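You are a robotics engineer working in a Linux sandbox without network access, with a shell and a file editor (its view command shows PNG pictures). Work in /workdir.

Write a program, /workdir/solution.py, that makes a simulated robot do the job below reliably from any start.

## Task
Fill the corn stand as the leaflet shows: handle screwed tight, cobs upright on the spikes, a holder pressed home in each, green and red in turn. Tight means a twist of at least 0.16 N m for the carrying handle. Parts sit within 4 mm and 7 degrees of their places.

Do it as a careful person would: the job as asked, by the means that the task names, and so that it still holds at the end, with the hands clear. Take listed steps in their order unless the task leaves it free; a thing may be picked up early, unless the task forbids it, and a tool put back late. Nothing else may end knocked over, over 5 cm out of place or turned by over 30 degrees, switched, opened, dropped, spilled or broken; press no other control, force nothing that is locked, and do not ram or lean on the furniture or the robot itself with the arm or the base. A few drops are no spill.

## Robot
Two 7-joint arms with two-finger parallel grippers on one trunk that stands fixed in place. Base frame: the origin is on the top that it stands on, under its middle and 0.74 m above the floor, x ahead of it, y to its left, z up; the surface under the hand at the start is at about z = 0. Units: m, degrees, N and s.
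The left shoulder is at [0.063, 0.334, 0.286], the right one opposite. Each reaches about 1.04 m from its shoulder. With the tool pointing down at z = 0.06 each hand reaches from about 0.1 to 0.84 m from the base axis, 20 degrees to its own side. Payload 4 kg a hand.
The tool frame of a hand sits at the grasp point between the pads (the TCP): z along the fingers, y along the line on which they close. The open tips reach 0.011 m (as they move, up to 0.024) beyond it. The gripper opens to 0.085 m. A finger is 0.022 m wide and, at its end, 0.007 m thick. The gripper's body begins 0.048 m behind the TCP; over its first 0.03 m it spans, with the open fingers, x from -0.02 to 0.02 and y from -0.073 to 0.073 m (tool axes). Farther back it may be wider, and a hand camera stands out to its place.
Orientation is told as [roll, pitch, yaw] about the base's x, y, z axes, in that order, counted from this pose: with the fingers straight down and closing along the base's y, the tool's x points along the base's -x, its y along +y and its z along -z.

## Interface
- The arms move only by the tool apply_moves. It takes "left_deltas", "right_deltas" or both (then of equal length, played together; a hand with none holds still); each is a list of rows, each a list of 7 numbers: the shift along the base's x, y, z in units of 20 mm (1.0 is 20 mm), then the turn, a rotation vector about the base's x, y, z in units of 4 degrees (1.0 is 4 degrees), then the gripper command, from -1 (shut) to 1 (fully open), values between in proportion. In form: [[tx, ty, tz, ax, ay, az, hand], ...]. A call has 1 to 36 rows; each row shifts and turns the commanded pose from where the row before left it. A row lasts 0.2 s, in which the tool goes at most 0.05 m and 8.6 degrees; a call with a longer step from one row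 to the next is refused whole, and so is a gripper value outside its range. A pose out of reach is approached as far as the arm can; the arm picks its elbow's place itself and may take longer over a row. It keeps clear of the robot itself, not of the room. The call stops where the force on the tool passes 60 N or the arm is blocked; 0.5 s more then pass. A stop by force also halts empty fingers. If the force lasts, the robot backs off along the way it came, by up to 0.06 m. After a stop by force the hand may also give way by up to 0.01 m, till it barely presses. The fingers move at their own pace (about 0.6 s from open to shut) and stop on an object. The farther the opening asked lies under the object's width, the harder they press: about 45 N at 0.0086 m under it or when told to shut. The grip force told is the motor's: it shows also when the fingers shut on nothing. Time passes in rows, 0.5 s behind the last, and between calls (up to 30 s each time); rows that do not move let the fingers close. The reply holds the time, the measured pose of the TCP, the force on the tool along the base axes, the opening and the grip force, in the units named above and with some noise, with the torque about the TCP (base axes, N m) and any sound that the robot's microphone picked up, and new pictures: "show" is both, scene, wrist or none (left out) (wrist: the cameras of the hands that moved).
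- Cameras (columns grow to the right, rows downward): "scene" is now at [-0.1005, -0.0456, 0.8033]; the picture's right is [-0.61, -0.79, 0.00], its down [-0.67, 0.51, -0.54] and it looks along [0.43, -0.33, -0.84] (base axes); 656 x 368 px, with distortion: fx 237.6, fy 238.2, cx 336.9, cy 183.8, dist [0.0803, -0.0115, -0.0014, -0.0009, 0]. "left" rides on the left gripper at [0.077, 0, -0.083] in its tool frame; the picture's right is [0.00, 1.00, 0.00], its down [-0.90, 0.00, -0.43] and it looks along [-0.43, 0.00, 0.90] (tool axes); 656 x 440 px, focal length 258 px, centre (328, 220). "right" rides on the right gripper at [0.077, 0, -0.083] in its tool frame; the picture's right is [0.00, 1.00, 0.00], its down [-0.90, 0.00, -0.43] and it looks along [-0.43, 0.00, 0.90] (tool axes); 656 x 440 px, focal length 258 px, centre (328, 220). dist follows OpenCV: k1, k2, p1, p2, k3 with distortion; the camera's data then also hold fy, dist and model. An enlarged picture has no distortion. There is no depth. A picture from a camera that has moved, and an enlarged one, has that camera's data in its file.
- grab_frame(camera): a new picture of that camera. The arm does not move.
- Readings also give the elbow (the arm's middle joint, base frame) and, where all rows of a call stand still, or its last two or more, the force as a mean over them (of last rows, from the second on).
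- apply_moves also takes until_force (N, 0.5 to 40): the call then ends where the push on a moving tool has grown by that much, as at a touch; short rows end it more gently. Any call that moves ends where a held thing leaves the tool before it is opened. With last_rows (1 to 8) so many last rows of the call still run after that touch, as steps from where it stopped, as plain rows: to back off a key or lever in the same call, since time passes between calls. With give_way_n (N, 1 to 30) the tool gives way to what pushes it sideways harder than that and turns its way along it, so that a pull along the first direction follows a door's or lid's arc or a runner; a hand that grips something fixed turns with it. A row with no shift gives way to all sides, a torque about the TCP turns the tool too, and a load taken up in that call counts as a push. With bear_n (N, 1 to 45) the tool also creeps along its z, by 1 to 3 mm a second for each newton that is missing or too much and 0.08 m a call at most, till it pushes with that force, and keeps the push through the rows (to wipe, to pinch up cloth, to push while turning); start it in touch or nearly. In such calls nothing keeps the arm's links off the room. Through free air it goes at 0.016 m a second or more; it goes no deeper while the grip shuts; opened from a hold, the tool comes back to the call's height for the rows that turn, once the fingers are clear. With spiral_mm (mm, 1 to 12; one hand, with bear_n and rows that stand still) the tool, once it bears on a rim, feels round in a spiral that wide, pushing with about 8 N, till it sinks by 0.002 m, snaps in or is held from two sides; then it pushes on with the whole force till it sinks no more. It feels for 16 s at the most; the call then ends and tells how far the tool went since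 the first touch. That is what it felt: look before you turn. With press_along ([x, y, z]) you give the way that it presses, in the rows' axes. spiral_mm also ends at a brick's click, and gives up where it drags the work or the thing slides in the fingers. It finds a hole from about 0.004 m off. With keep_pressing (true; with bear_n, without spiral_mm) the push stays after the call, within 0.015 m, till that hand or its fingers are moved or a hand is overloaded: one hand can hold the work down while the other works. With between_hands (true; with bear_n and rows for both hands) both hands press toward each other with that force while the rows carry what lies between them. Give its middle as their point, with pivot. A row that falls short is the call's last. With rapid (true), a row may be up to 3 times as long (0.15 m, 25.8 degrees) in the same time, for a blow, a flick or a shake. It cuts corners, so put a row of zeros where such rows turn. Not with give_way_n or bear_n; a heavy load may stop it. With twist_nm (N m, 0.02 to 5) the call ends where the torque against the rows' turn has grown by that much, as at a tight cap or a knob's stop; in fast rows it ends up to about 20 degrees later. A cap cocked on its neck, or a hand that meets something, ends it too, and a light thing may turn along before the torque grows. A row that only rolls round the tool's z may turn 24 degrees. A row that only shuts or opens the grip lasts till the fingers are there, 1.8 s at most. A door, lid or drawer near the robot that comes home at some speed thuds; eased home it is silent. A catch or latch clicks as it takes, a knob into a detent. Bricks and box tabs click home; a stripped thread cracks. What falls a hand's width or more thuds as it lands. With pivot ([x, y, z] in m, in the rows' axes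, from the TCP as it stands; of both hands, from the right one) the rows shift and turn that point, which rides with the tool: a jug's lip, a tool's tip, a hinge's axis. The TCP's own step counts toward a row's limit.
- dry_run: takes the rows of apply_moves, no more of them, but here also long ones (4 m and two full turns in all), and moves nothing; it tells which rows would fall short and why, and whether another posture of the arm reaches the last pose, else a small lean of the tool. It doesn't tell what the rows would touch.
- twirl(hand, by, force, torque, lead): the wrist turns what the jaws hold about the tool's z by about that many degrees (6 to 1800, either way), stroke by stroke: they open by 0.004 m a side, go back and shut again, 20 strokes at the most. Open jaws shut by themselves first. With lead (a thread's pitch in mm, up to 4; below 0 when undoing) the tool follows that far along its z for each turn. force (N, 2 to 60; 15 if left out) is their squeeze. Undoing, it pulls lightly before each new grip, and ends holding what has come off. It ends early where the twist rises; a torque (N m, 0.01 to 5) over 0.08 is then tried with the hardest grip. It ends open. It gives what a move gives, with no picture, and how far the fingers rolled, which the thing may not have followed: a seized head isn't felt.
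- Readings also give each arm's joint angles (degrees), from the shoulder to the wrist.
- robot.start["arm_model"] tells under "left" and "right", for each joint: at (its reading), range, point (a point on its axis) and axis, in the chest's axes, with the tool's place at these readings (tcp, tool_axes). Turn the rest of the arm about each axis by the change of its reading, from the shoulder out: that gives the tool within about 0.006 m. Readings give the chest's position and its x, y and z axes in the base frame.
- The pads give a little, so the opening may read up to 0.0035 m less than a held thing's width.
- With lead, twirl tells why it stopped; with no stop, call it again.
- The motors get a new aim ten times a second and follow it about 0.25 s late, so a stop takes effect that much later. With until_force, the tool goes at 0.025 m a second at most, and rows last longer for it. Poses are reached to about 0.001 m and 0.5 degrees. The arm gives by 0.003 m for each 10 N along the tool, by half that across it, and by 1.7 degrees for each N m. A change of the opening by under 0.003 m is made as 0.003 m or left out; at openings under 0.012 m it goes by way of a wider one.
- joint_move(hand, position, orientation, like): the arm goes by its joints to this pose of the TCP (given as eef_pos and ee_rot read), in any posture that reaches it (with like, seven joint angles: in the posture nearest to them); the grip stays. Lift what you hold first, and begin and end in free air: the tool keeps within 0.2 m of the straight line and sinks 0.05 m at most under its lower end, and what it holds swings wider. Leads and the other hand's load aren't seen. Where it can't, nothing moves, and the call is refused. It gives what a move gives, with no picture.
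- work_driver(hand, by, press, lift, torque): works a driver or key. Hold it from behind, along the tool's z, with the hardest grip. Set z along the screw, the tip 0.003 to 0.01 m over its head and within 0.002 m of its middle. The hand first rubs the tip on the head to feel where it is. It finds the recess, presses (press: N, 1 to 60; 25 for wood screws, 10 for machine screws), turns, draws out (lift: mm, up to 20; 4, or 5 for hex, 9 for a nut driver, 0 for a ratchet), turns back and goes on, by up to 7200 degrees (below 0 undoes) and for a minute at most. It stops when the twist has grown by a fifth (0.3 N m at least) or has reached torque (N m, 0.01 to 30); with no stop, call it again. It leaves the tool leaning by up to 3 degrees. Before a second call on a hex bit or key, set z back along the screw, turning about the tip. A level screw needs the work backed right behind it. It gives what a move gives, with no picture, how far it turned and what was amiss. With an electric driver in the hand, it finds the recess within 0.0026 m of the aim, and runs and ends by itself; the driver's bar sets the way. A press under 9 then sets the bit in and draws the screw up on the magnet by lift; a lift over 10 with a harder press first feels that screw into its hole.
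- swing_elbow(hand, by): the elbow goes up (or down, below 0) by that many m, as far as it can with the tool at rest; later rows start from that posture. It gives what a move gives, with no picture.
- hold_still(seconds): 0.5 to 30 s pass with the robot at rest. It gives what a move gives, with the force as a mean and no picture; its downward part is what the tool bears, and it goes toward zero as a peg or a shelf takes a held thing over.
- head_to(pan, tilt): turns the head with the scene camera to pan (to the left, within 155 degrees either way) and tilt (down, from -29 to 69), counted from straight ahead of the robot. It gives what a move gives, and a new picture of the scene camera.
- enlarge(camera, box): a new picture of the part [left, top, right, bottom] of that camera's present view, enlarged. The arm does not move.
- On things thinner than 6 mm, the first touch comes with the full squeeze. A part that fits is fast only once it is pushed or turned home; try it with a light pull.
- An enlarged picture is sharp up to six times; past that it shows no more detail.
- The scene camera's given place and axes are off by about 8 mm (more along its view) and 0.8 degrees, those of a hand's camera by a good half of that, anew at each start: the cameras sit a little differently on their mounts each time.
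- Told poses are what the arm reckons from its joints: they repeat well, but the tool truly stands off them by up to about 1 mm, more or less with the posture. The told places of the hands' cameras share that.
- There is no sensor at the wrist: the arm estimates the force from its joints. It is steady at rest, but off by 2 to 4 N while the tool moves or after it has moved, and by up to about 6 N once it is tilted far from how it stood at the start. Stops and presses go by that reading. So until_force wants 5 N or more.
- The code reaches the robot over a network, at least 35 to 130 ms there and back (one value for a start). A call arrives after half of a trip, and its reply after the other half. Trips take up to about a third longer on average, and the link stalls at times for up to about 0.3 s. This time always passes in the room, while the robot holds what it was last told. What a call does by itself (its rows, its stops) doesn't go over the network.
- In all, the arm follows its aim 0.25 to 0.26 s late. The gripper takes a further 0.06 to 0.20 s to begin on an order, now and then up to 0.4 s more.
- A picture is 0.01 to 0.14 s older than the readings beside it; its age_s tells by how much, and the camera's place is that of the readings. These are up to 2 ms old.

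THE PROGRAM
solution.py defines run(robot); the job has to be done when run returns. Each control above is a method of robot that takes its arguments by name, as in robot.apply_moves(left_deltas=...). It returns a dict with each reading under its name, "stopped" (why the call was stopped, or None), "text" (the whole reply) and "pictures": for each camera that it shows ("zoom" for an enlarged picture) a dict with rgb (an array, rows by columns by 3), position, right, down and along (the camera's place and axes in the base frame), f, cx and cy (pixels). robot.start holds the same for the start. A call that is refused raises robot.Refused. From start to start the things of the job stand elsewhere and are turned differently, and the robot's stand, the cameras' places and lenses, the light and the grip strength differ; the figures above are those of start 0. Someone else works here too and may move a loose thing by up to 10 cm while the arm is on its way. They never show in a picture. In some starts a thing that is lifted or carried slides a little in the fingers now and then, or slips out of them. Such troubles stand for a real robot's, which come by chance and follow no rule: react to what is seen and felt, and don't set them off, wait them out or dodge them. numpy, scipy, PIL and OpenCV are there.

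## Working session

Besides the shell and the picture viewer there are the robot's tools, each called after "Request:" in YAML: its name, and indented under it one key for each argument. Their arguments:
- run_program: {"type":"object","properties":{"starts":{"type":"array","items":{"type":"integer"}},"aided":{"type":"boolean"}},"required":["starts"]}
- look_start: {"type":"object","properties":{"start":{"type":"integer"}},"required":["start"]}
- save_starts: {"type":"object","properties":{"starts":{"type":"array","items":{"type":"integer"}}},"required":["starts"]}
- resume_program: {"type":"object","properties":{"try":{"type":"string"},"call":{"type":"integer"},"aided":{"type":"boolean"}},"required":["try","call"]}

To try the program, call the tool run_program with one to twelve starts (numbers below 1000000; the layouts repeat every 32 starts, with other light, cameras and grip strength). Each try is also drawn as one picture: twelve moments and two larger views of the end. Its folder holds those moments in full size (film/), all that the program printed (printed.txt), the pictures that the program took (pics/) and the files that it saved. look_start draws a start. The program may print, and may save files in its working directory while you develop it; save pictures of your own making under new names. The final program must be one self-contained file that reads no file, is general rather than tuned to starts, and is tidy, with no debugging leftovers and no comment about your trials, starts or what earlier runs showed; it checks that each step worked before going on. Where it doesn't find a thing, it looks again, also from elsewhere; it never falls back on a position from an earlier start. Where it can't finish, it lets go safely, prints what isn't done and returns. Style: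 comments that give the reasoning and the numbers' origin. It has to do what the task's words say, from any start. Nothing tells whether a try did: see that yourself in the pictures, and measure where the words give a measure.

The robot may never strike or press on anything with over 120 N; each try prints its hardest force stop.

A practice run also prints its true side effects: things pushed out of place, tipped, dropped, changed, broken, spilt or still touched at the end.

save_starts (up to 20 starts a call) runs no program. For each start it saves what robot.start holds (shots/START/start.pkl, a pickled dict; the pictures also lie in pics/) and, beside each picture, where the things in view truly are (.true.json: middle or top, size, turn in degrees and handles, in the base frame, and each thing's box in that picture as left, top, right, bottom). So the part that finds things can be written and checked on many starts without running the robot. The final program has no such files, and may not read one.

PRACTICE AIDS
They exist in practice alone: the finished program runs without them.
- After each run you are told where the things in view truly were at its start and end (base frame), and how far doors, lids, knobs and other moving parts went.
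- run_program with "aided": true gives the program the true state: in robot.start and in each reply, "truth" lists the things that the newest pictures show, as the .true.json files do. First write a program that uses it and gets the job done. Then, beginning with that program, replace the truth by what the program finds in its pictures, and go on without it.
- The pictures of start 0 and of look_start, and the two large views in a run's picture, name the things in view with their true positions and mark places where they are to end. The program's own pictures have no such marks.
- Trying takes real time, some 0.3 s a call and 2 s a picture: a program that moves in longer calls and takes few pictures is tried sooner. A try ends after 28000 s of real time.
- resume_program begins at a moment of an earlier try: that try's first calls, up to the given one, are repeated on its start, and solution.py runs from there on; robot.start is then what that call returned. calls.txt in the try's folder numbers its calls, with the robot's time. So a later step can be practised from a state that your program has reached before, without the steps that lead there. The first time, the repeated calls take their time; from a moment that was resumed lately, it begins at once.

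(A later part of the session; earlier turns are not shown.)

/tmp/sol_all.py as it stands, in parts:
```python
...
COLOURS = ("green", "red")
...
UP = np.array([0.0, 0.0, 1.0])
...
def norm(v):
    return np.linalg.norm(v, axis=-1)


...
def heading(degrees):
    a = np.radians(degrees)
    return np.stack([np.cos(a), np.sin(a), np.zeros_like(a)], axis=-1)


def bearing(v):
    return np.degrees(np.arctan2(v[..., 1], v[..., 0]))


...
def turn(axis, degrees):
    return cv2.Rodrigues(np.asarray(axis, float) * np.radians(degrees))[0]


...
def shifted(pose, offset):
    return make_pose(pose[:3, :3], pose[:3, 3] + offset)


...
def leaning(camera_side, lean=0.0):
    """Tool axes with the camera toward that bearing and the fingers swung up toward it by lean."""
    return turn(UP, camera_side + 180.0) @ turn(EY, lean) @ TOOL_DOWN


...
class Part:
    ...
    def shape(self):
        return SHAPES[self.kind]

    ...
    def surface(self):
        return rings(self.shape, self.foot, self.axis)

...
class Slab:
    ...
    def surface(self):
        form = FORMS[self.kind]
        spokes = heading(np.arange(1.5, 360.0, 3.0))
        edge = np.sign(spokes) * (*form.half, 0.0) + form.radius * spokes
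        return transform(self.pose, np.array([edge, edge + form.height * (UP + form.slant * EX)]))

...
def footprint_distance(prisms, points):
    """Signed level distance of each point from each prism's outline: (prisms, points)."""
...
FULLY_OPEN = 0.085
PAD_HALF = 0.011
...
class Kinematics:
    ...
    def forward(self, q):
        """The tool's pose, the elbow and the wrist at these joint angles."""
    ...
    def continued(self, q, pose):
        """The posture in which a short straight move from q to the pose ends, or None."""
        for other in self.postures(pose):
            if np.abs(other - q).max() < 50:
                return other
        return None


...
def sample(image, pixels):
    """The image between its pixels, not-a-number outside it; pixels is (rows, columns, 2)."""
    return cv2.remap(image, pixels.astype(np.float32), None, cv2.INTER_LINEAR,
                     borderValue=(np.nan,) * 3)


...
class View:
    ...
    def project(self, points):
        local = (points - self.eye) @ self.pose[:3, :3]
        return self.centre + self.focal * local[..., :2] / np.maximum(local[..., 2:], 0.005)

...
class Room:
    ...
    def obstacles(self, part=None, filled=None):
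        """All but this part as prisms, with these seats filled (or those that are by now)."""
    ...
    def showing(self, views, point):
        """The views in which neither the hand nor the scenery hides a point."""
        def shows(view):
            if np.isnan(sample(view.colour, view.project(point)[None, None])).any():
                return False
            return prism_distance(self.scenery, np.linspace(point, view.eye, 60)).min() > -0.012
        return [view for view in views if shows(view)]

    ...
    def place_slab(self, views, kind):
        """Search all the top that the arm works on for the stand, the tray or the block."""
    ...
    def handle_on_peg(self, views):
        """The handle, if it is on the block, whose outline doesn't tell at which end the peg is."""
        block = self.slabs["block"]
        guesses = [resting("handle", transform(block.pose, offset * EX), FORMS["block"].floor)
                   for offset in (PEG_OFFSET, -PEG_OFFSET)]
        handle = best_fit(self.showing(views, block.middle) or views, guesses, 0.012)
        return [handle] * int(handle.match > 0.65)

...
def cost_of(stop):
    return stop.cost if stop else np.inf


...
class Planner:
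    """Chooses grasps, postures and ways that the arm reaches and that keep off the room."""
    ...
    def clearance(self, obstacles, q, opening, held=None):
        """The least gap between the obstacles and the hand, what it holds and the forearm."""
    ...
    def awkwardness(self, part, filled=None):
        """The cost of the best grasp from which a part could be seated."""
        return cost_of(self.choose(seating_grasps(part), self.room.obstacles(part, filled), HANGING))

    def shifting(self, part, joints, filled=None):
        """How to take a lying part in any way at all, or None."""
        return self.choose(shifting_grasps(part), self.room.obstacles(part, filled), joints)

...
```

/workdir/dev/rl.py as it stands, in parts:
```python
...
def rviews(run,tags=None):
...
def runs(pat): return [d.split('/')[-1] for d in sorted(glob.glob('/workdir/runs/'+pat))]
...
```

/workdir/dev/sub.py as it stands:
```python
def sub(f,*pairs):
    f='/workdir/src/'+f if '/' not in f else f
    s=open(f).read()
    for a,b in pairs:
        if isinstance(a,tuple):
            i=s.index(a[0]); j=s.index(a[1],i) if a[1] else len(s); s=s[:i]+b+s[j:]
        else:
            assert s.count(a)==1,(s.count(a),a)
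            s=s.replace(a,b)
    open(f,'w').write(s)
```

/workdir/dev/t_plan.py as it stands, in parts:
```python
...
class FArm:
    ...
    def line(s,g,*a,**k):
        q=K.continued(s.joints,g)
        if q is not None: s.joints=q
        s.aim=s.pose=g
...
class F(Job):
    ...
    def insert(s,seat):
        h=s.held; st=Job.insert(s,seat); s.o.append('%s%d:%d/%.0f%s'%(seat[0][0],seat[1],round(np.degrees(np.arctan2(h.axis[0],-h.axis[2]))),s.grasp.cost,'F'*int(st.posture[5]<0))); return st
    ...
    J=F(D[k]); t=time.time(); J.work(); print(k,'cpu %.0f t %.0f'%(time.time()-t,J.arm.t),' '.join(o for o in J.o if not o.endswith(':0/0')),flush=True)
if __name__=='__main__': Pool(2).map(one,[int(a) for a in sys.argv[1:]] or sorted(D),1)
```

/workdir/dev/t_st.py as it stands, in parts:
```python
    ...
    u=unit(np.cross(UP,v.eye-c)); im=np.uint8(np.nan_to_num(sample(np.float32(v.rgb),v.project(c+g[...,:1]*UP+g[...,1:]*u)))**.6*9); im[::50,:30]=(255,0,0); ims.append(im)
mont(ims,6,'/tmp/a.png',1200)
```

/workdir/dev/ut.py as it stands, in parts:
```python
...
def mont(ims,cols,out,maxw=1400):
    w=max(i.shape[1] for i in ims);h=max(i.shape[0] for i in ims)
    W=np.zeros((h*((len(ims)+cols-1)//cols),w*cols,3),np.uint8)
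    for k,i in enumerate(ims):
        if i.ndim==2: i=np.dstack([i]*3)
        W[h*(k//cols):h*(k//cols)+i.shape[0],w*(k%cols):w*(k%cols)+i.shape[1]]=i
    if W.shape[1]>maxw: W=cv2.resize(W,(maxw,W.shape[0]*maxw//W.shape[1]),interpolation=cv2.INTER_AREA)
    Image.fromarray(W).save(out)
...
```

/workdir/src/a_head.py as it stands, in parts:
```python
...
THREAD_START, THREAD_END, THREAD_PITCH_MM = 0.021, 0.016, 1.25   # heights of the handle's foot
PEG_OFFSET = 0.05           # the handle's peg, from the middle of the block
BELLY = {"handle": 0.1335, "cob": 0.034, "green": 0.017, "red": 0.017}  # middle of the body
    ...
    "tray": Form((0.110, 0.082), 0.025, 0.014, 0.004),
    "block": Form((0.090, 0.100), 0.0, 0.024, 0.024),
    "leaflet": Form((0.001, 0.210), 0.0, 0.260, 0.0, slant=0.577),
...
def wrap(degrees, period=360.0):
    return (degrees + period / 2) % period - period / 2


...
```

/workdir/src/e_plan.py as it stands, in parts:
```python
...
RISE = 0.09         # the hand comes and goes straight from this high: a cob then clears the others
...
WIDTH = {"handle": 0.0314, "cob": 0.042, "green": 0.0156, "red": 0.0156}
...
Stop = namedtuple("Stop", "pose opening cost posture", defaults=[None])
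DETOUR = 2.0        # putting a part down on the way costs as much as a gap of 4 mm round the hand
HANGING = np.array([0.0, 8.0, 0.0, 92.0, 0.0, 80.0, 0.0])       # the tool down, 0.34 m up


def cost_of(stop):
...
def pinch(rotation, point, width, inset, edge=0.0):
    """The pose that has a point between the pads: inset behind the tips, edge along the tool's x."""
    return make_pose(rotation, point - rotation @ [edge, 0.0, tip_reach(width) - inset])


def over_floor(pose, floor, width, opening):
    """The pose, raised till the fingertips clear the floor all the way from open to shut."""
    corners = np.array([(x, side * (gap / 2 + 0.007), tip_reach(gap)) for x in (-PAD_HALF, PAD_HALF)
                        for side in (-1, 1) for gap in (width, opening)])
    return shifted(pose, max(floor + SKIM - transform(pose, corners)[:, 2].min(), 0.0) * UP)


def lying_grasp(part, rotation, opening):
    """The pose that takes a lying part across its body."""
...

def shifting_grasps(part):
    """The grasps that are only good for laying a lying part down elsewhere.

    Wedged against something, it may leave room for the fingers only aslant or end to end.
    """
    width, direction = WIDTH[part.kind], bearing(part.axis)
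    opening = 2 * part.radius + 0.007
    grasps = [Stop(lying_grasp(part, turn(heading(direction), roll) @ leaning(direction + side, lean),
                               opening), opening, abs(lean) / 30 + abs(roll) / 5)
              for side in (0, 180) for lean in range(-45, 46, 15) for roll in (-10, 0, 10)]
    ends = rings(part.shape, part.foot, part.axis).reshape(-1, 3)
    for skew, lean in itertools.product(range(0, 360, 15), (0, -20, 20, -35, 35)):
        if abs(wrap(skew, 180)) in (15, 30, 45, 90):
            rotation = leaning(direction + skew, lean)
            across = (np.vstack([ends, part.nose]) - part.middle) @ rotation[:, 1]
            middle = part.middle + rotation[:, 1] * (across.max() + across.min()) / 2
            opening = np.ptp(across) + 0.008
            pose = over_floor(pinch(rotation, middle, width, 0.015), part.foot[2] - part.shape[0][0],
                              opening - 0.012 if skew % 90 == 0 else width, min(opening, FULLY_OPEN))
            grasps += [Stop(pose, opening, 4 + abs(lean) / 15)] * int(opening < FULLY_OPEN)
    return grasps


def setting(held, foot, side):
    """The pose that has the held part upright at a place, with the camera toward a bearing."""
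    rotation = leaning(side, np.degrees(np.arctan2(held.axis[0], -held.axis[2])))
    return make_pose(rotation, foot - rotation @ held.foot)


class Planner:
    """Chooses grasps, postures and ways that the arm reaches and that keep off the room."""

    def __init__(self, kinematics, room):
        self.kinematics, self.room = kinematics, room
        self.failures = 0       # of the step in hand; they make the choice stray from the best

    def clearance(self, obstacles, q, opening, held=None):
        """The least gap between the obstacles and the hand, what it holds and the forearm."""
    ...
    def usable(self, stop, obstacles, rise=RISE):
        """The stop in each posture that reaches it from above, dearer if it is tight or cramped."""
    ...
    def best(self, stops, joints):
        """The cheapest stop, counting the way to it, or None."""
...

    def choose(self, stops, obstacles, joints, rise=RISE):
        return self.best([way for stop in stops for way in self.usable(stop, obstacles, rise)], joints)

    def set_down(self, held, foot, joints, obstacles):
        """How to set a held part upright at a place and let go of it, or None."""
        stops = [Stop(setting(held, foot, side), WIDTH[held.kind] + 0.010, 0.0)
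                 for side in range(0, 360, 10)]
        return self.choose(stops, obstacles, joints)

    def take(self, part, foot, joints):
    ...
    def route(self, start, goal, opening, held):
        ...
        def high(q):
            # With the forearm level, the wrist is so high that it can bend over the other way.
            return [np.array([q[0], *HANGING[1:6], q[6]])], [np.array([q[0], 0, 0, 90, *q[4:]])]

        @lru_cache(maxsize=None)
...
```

```bash
cd /workdir/dev && cat > t_route.py <<'E'
import sys; sys.path.insert(0,'/workdir/dev')
from t_plan import *
_r=Planner.route
def route(s,a,b,op,held):
    try: return _r(s,a,b,op,held)
    except Trouble:
        ob=s.room.obstacles()
        print(' FAIL',a.round().astype(int),b.round().astype(int),K.forward(a)[0][:3,3].round(2),K.forward(b)[0][:3,3].round(2),held and held.kind,'ends',[round(float(s.clearance(ob,q,op,held)),3) for q in (a,b)])
        for q in (a,b):
            up=K.continued(q,shifted(K.forward(q)[0],.1*UP)); top=np.array([q[0],0,0,90,*q[4:]]); path=np.linspace(q if up is None else up,top,30)
            g=np.array([[s.clearance(o[None],x,op,held) for o in ob] for x in path]); i,j=np.unravel_index(g.argmin(),g.shape); print('    ',up is not None,'min %.3f at %d'%(g.min(),i),ob[j].round(2))
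        raise
Planner.route=route
Pool(2).map(one,[int(a) for a in sys.argv[1:]],1)
E
time python t_route.py 8 19
```

```text
 FAIL [-96  34   0 114 -64  36 -58] [-79  34   0 125 135 -76 -17] [ 0.18 -0.81  0.12] [ 0.3  -0.46  0.19] green ends [0.031, 0.031]
     True min -0.010 at 23 [ 0.   -1.94  1.    0.    3.    1.    0.    0.    2.  ]
     True min 0.031 at 0 [ 0.06 -0.33  1.    0.    0.    0.    0.06  0.    0.34]
 FAIL [-50  58   0  58  18  94  29] [-88  33   0 130 142 -75 -12] [ 0.3  -0.76  0.12] [ 0.25 -0.44  0.19] red ends [0.031, 0.031]
     True min 0.031 at 0 [ 0.06 -0.33  1.    0.    0.    0.    0.06  0.    0.34]
     True min 0.031 at 0 [ 0.06 -0.33  1.    0.    0.    0.    0.06  0.    0.34]
19 cpu 57 t 350 c4:50/2F c3:20/1 c5:-20/1 c2:0/1 c6:0/1 c1:0/1 c0:0/1 SHIFTr(6) c7:-20/3 g4:67/1F g2:72/1F r7:62/1F SHIFTg(0) !!(('green', 6),) no clear way for the arm!! !!(('red', 5),) no clear way for the arm!! r3:67/1F SHIFTg(2) g0:62/1F SHIFTr(0) r1:62/1F
 FAIL [-53  53   0  69  29  81  45] [  45   40    0  109 -150  -88   17] [ 0.25 -0.82  0.12] [ 0.32 -0.29  0.19] red ends [0.031, 0.031]
     True min 0.031 at 0 [ 0.06 -0.33  1.    0.    0.    0.    0.06  0.    0.34]
     True min 0.031 at 0 [ 0.06 -0.33  1.    0.    0.    0.    0.06  0.    0.34]
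 FAIL [-55  52   0  72  29  79  45] [-79  33   0 129 134 -74 -15] [ 0.23 -0.82  0.12] [ 0.3  -0.44  0.19] red ends [0.031, 0.031]
     True min 0.031 at 0 [ 0.06 -0.33  1.    0.    0.    0.    0.06  0.    0.34]
     True min 0.031 at 0 [ 0.06 -0.33  1.    0.    0.    0.    0.06  0.    0.34]
 FAIL [-54  55   0  63  26  86  42] [-89  34   0 126 143 -78 -14] [ 0.25 -0.82  0.12] [ 0.24 -0.46  0.19] green ends [0.031, 0.031]
     True min 0.031 at 0 [ 0.06 -0.33  1.    0.    0.    0.    0.06  0.    0.34]
     True min 0.031 at 0 [ 0.06 -0.33  1.    0.    0.    0.    0.06  0.    0.34]
 FAIL [-62  50   0  77  26  79  39] [-98  33   0 129 152 -77  -9] [ 0.15 -0.8   0.12] [ 0.19 -0.44  0.19] red ends [0.026, 0.031]
     True min 0.026 at 0 [ 0.   -1.93  1.    0.    3.    1.    0.    0.    2.  ]
     True min 0.031 at 0 [ 0.06 -0.33  1.    0.    0.    0.    0.06  0.    0.34]
8 cpu 70 t 350 h0:0/1 c4:50/3F c3:35/2F c5:-20/2 c6:-20/1 c2:-20/1 c1:0/1 c7:-20/1 c0:-20/4 g4:62/1F r3:62/1F g2:20/2F g0:57/2F SHIFTr(0) !!(('red', 1),) no clear way for the arm!! SHIFTr(8) !!(('red', 7),) no clear way for the arm!! SHIFTg(1) !!(('green', 6),) no clear way for the arm!! SHIFTr(4) !!(('red', 5),) no clear way for the arm!!
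real	1m10.977s
user	2m6.363s
sys	0m0.170s
```

```bash
cd /workdir/dev && cat > /tmp/t.py <<'E'
import sys; sys.path.insert(0,'/workdir/dev')
from sub import sub
sub('e_plan.py',
('''            # With the forearm level, the wrist is so high that it can bend over the other way.
            return [np.array([q[0], *HANGING[1:6], q[6]])], [np.array([q[0], 0, 0, 90, *q[4:]])]
''','''            return [np.array([q[0], *HANGING[1:6], q[6]])], [np.array([q[0], *TUCKED, *q[4:]])]
'''),
('''# the tool down, 0.34 m up
''','''# the tool down, 0.34 m up
TUCKED = (-15.0, 0.0, 118.0)    # the wrist high and close in, with room to bend over the other way
'''))
E
python /tmp/t.py; time python t_route.py 8 15 12 30
```

```text
15 cpu 42 t 280 c4:50/2F c3:20/2 c5:-20/1 c2:0/1 c6:0/1 c0:0/1 c7:-20/3 r7:72/1F g0:62/1F !!(('red', 1),) found no grasp!! g2:77/2F SHIFTg(0) g6:62/1F SHIFTg(9) g4:57/1F !!(('red', 5),) found no grasp!! !!(('red', 3),) found no grasp!!
8 cpu 53 t 449 h0:0/1 c4:50/3F c3:35/2F c5:-20/2 c6:-20/1 c2:-20/1 c1:0/1 c7:-20/1 c0:-20/4 g4:62/1F r3:62/1F g2:20/2F g0:57/2F SHIFTr(0) r1:62/1F SHIFTr(8) r7:62/1F SHIFTg(1) g6:62/1F SHIFTr(4) r5:62/1F
12 cpu 43 t 418 h0:0/1 c4:50/3F c3:35/2F c5:20/2 c2:-20/1 c6:0/1 c1:0/1 c7:20/3 g0:67/1F g4:77/2F g2:77/2F r3:62/1F r1:72/2F SHIFTr(0) r7:62/1F SHIFTg(0) g6:62/1F SHIFTr(1) r5:62/1F
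30 cpu 53 t 337 c4:50/2F c3:20/2 SHIFTr(2) c5:20/1 c2:0/1 c6:0/1 c7:-20/3 g2:62/1F g4:77/2F g6:77/2F SHIFTg(1) g0:62/1F r1:62/1F r3:62/1F !!(('red', 5),) found no grasp!!
real	1m46.909s
user	3m11.022s
sys	0m0.215s
```

```bash
cd /workdir/dev && cat > t_map.py <<'E'
from t_plan import *
def plot(R,mark=(),S=900):
    g=np.moveaxis(np.mgrid[.62:-.05:-1/S,-.12:-1.0:-1/S,0:1],0,-1)[:,:,0]; ob=R.obstacles()
    d=footprint_distance(ob,g).reshape(len(ob),*g.shape[:2]); h=np.where(d<0,ob[:,8,None,None],0).max(0)
    im=np.dstack([255-np.clip(np.sqrt(h/.3),0,1)*230]*3).astype(np.uint8).copy()
    def px(p): return (int((-.12-p[1])*S),int((.62-p[0])*S))
    for p in R.loose:
        if p.kind in COLOURS:
            cv2.line(im,px(p.foot),px(p.top),(255,0,0) if p.kind=='red' else (0,160,0),8)
    for p,t in mark: cv2.putText(im,t,px(p.middle+[0,-.02,0]),0,.45,(0,0,255),1)
    return im
def two(k):
    R=D[k]; P=Planner(K,R)
    return plot(R,[(p,'%.1f/%.1f'%(P.awkwardness(p),cost_of(P.shifting(p,HANGING)))) for p in R.loose if p.kind in COLOURS])
if __name__=='__main__': mont(Pool(2).map(two,[int(a) for a in sys.argv[1:]]),2,'/tmp/a.png',1500)
E
python t_map.py 15 30 6 8
```

```text
(no output)
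```

View /tmp/a.png

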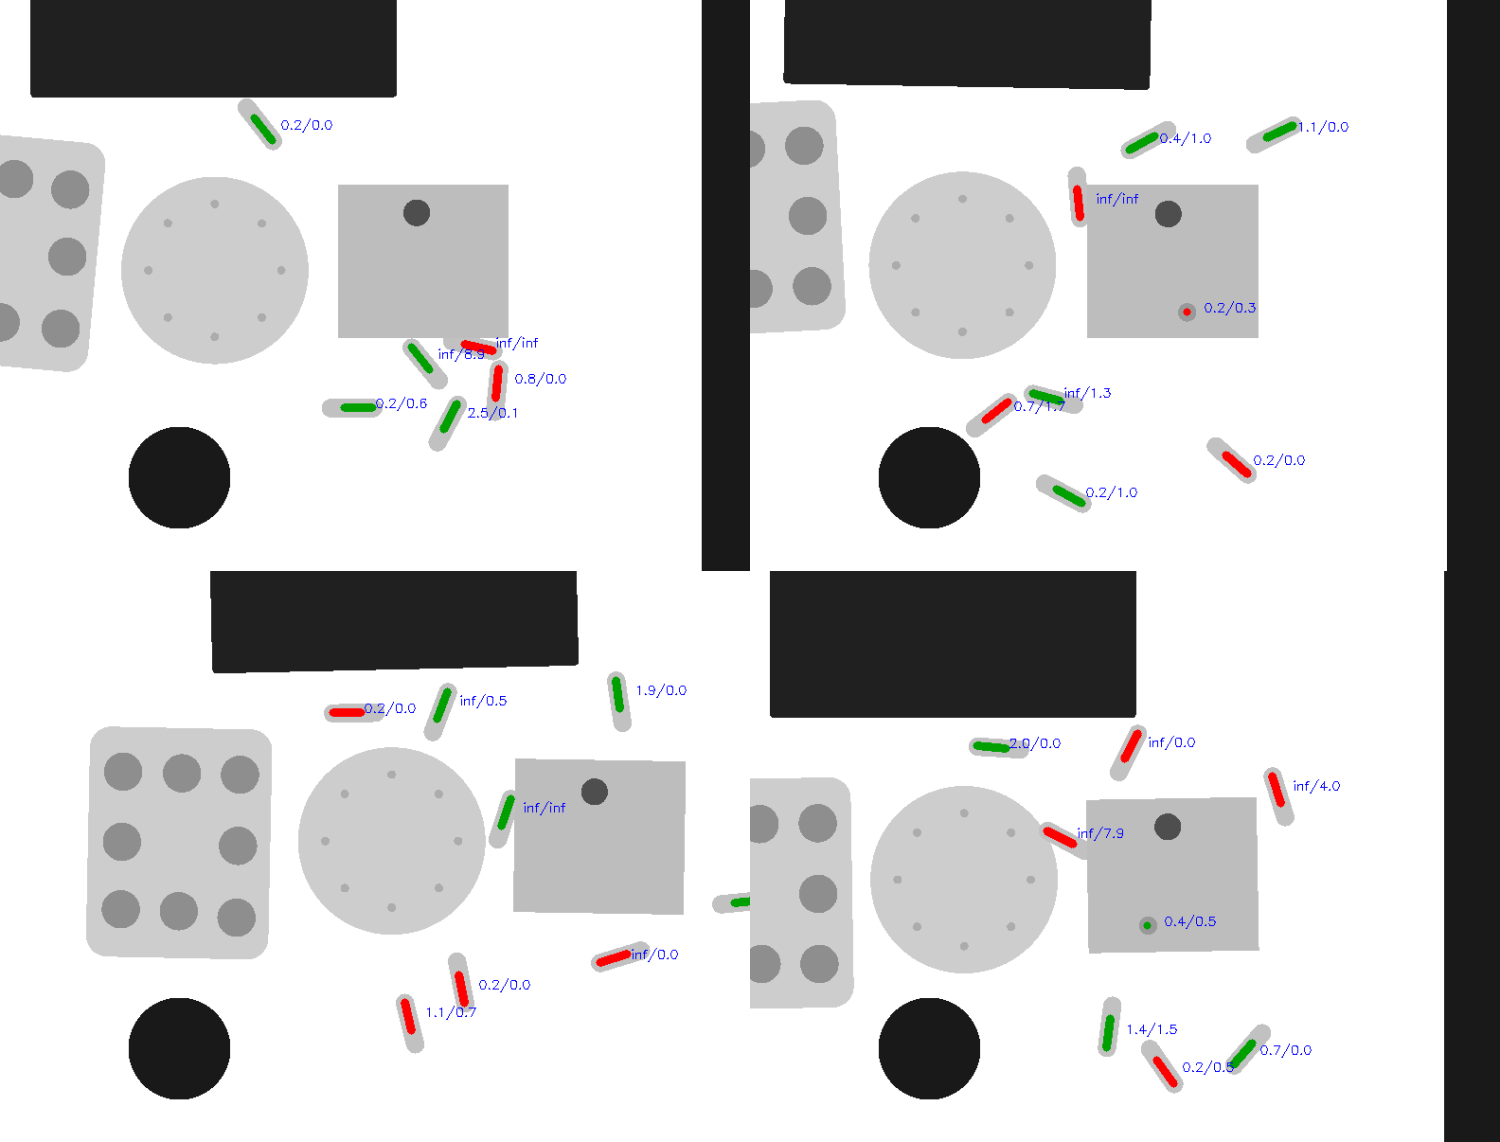

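```bash
cd /workdir/dev && cat > /tmp/t.py <<'E'
import sys; sys.path.insert(0,'/workdir/dev')
from sub import sub
sub('e_plan.py',
(('def shifting_grasps','def setting('),'''def shifting_grasps(part):
    """The grasps that are only good for laying a lying part down elsewhere.

    Wedged against something, it may leave room for the fingers only aslant or end to end.
    """
    def spanning(side, lean, edge, least):
        rotation = leaning(direction + side, lean)
        centre = (part.nose + part.top) / 2 if least > width else part.middle
        across = (points - centre) @ rotation[:, 1]
        opening = min(np.ptp(across) + 0.008, FULLY_OPEN)
        pose = pinch(rotation, centre + rotation[:, 1] * (across.max() + across.min()) / 2, least,
                     0.015, edge)
        return over_floor(pose, part.foot[2] - part.shape[0][0], least, opening), opening

    width, direction = WIDTH[part.kind], bearing(part.axis)
    points = np.vstack([*part.surface(), part.nose])
    grasps, opening = [], 2 * part.radius + 0.007
    for side, lean, roll in itertools.product((0, 180), range(-45, 46, 15), (-10, 0, 10)):
        rotation = turn(heading(direction), roll) @ leaning(direction + side, lean)
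        grasps.append(Stop(lying_grasp(part, rotation, opening), opening,
                           abs(lean) / 30 + abs(roll) / 5))
    if part.kind == "handle":       # it is longer than the hand opens
        return grasps
    length = norm(part.top - part.nose)
    for side, lean in itertools.product((0, 180), (0, -20, 20, -35, 35)):
        for skew in (-45, -30, -15, 15, 30, 45):
            grasps.append(Stop(*spanning(side + skew, lean, 0.0, width), 3 + abs(lean) / 15))
        for skew, edge in itertools.product(range(-20, 21, 5), np.arange(-3, 4) * 0.002):
            # How far from the middle of its pad the worse of the two ends meets it.
            off = abs(edge) + length / 2 * abs(np.sin(np.radians(skew)))
            if off < PAD_HALF and abs(lean) < 30:
                grasps.append(Stop(*spanning(side + 90 + skew, lean, edge, length - 0.004),
                                   3 + abs(lean) / 10 + 3 * (off / PAD_HALF) ** 2))
    return grasps


'''),
(('    def choose(self','    def set_down'),'''    def choose(self, stops, obstacles, joints, rise=RISE):
        """The best of these stops that is usable, or None."""
        ways = []
        for stop in sorted(stops, key=cost_of):
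            if stop.cost < min(map(cost_of, ways), default=np.inf) + 2:
                ways += self.usable(stop, obstacles, rise)
        return self.best(ways, joints)

'''))
E
python /tmp/t.py; time python t_map.py 15 30 6 8 17 19 2 9; cd ..; for r in runs/01[5]*; do grep -h " block(\| handle(" $r/log.txt | head -2 | tr -s ' ' | tr '\n' ' '; echo; done
```

```text
 52 block([ 316. -613.8] 0.7 m0.20)  52 handle([ 371.2 -609.2 24. ] [0. 0. 1.] m0.76) 
 52 block([ 315.2 -613.3] -179.7 m0.21)  52 handle([ 369.9 -609.8 24. ] [0. 0. 1.] m0.80) 
 55 block([ 266.2 -863.9] 0.0 m0.23)  55 handle([ 319.9 -859.6 24. ] [0. 0. 1.] m0.82) 
 54 block([ 318. -814.7] 0.2 m0.23)  54 handle([ 370.7 -809.9 24. ] [0. 0. 1.] m0.81) 
 59 block([ 263.7 -615.2] -179.0 m0.23)  59 handle([ 320.3 -609.7 24. ] [0. 0. 1.] m0.81) 
 54 block([ 314.1 -615.6] 0.0 m0.25)  54 handle([ 369.4 -610.2 24. ] [0. 0. 1.] m0.81) 
real	0m11.521s
user	0m15.787s
sys	0m4.052s
```

View /tmp/a.png

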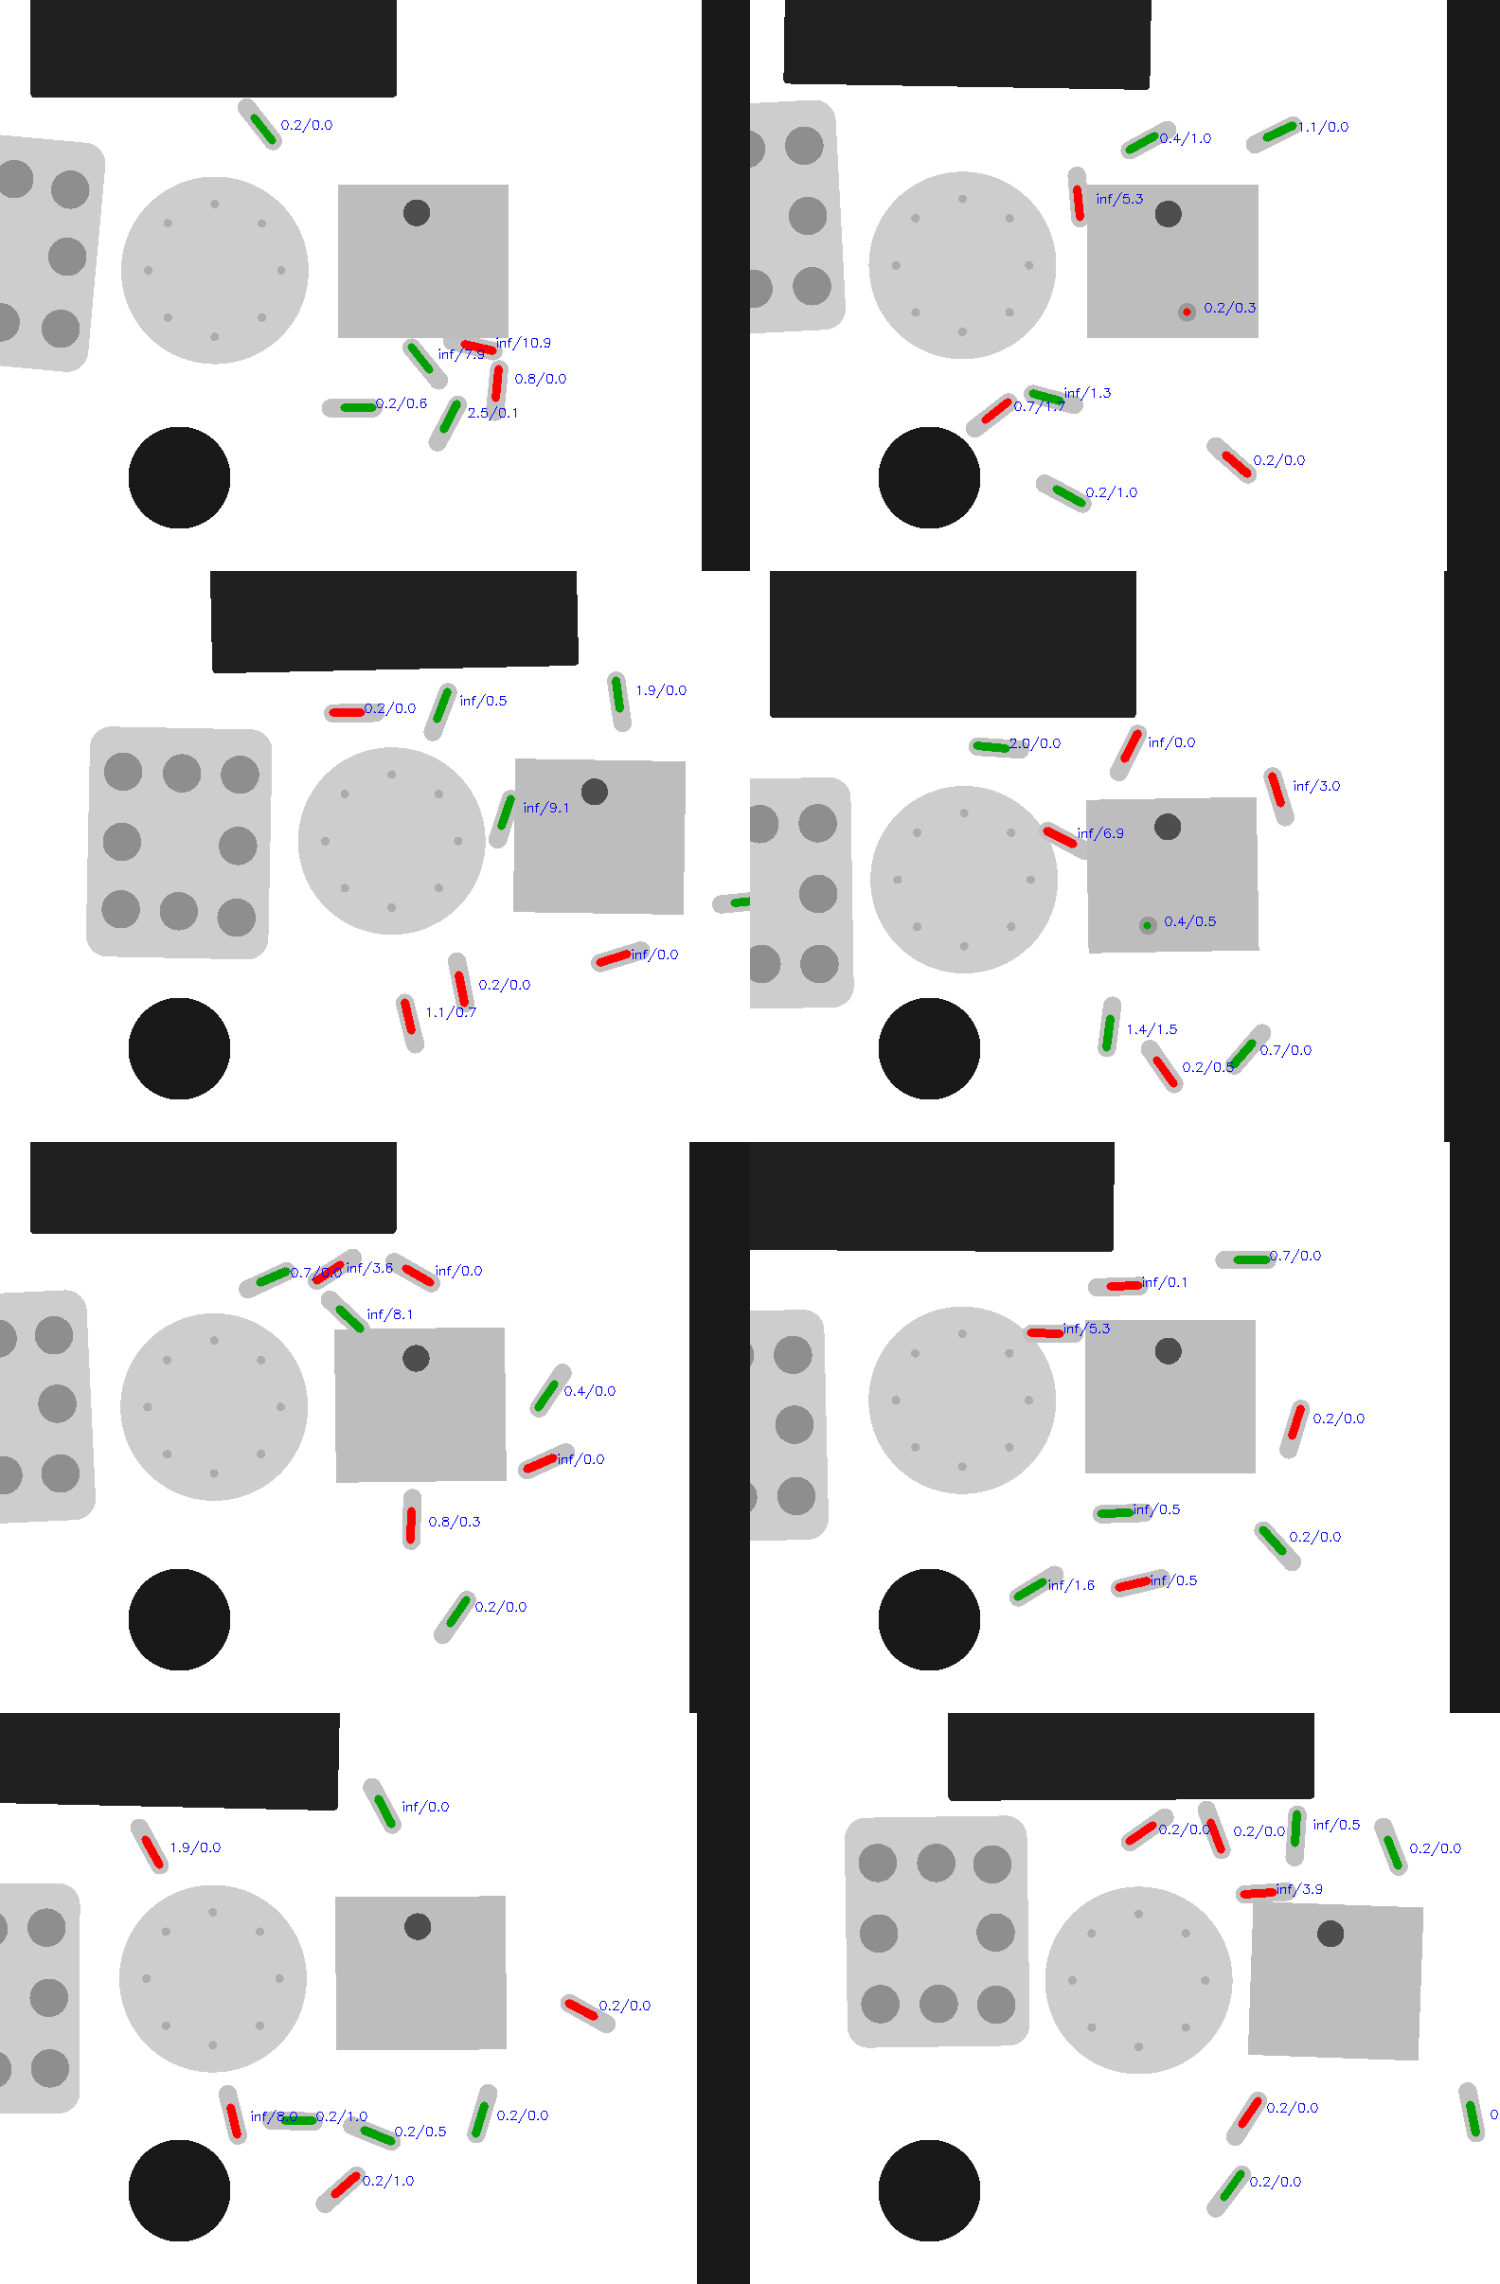

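```bash
cd /workdir/dev && cat > /tmp/t.py <<'E'
import sys; sys.path.insert(0,'/workdir/dev')
from rl import *
ims=[]
for r in runs('015*'):
    V=list(rviews(r,['survey']))[:6]; R=next(rviews(r,['look_again'])).room; b=R.slabs['block']
    g=np.moveaxis(np.mgrid[.12:-.12:-.0005,.125:-.125:-.0005,0:1],0,-1)[:,:,0]+b.middle+.024*UP
    im=np.nan_to_num(np.nanmedian([sample(v.colour,v.project(g)) for v in R.showing(V,b.middle)],0)).clip(0,255).astype(np.uint8).copy()
    p=b.surface()[1]-b.middle; q=np.stack([(.125-p[:,1])/.0005,(.12-p[:,0])/.0005],1).round().astype(np.int32); cv2.polylines(im,[q],True,(0,255,255),1); ims.append(im)
mont(ims,3,'/tmp/a.png',1500)
E
python /tmp/t.py 2>/dev/null
```

```text
(no output)
```

View /tmp/a.png

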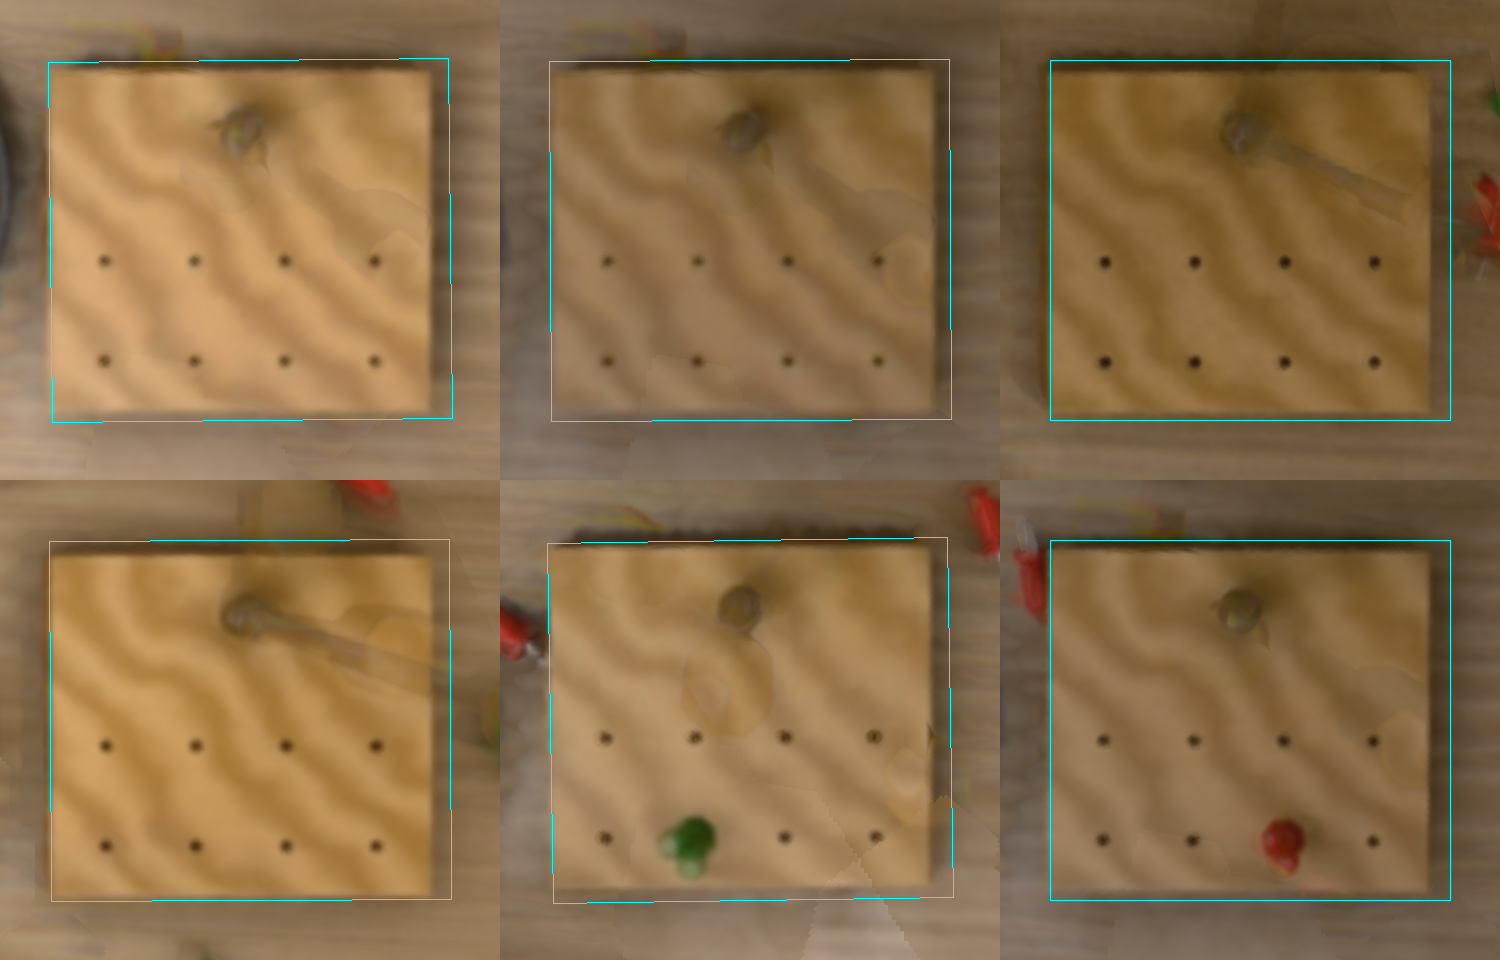

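```bash
cd /workdir/dev && sed -i 's/Form((0.090, 0.100), 0.0/Form((0.085, 0.095), 0.0/; s/^PEG_OFFSET = 0.05  /PEG_OFFSET = 0.055 /' ../src/a_head.py && cat > /tmp/t.py <<'E'
import sys; sys.path.insert(0,'/workdir/dev')
from rl import *
ims=[]
for r in runs('01[45]*'):
    V=list(rviews(r,['survey']))[:6]; R=next(rviews(r,['look_again'])).room; R.place_slab(V,'block'); b=R.slabs['block']; h=R.handle_on_peg(V)[0]
    print(r,(b.middle*1000).round(1),'%.1f m%.2f'%(wrap(bearing(b.pose[:3,0]),180),b.match),(h.foot*1000).round(1))
    b=R.slabs['tray']
    g=np.moveaxis(np.mgrid[.15:-.15:-.0006,.125:-.125:-.0006,0:1],0,-1)[:,:,0]+b.middle+.014*UP
    im=np.nan_to_num(np.nanmedian([sample(v.colour,v.project(g)) for v in R.showing(V,b.middle)],0)).clip(0,255).astype(np.uint8).copy()
    p=b.surface()[1]-b.middle; q=np.stack([(.125-p[:,1])/.0006,(.15-p[:,0])/.0006],1).round().astype(np.int32); cv2.polylines(im,[q],True,(255,0,255),1); ims.append(im)
mont(ims[4:8],4,'/tmp/a.png',1400)
E
python /tmp/t.py 2>/dev/null
```

```text
014_start34 [ 316.4 -612.6    0. ] 0.1 m0.18 [ 370.1 -610.6   24. ]
014_start39 [ 314.4 -810.     0. ] -0.5 m0.24 [ 370.1 -809.8   24. ]
015_start32 [ 319.3 -611.3    0. ] 0.3 m0.21 [ 371. -609.   24.]
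015_start34 [ 318.3 -612.2    0. ] 0.3 m0.24 [ 369.9 -609.9   24. ]
015_start37 [ 267.3 -856.1    0. ] 0.2 m0.23 [ 320.  -859.3   24. ]
015_start39 [ 318.  -810.6    0. ] 0.1 m0.24 [ 370.3 -809.8   24. ]
015_start40 [ 268.  -611.5    0. ] 0.4 m0.27 [ 320.3 -609.7   24. ]
015_start62 [ 318.6 -612.8    0. ] -0.5 m0.25 [ 369.6 -609.9   24. ]
```

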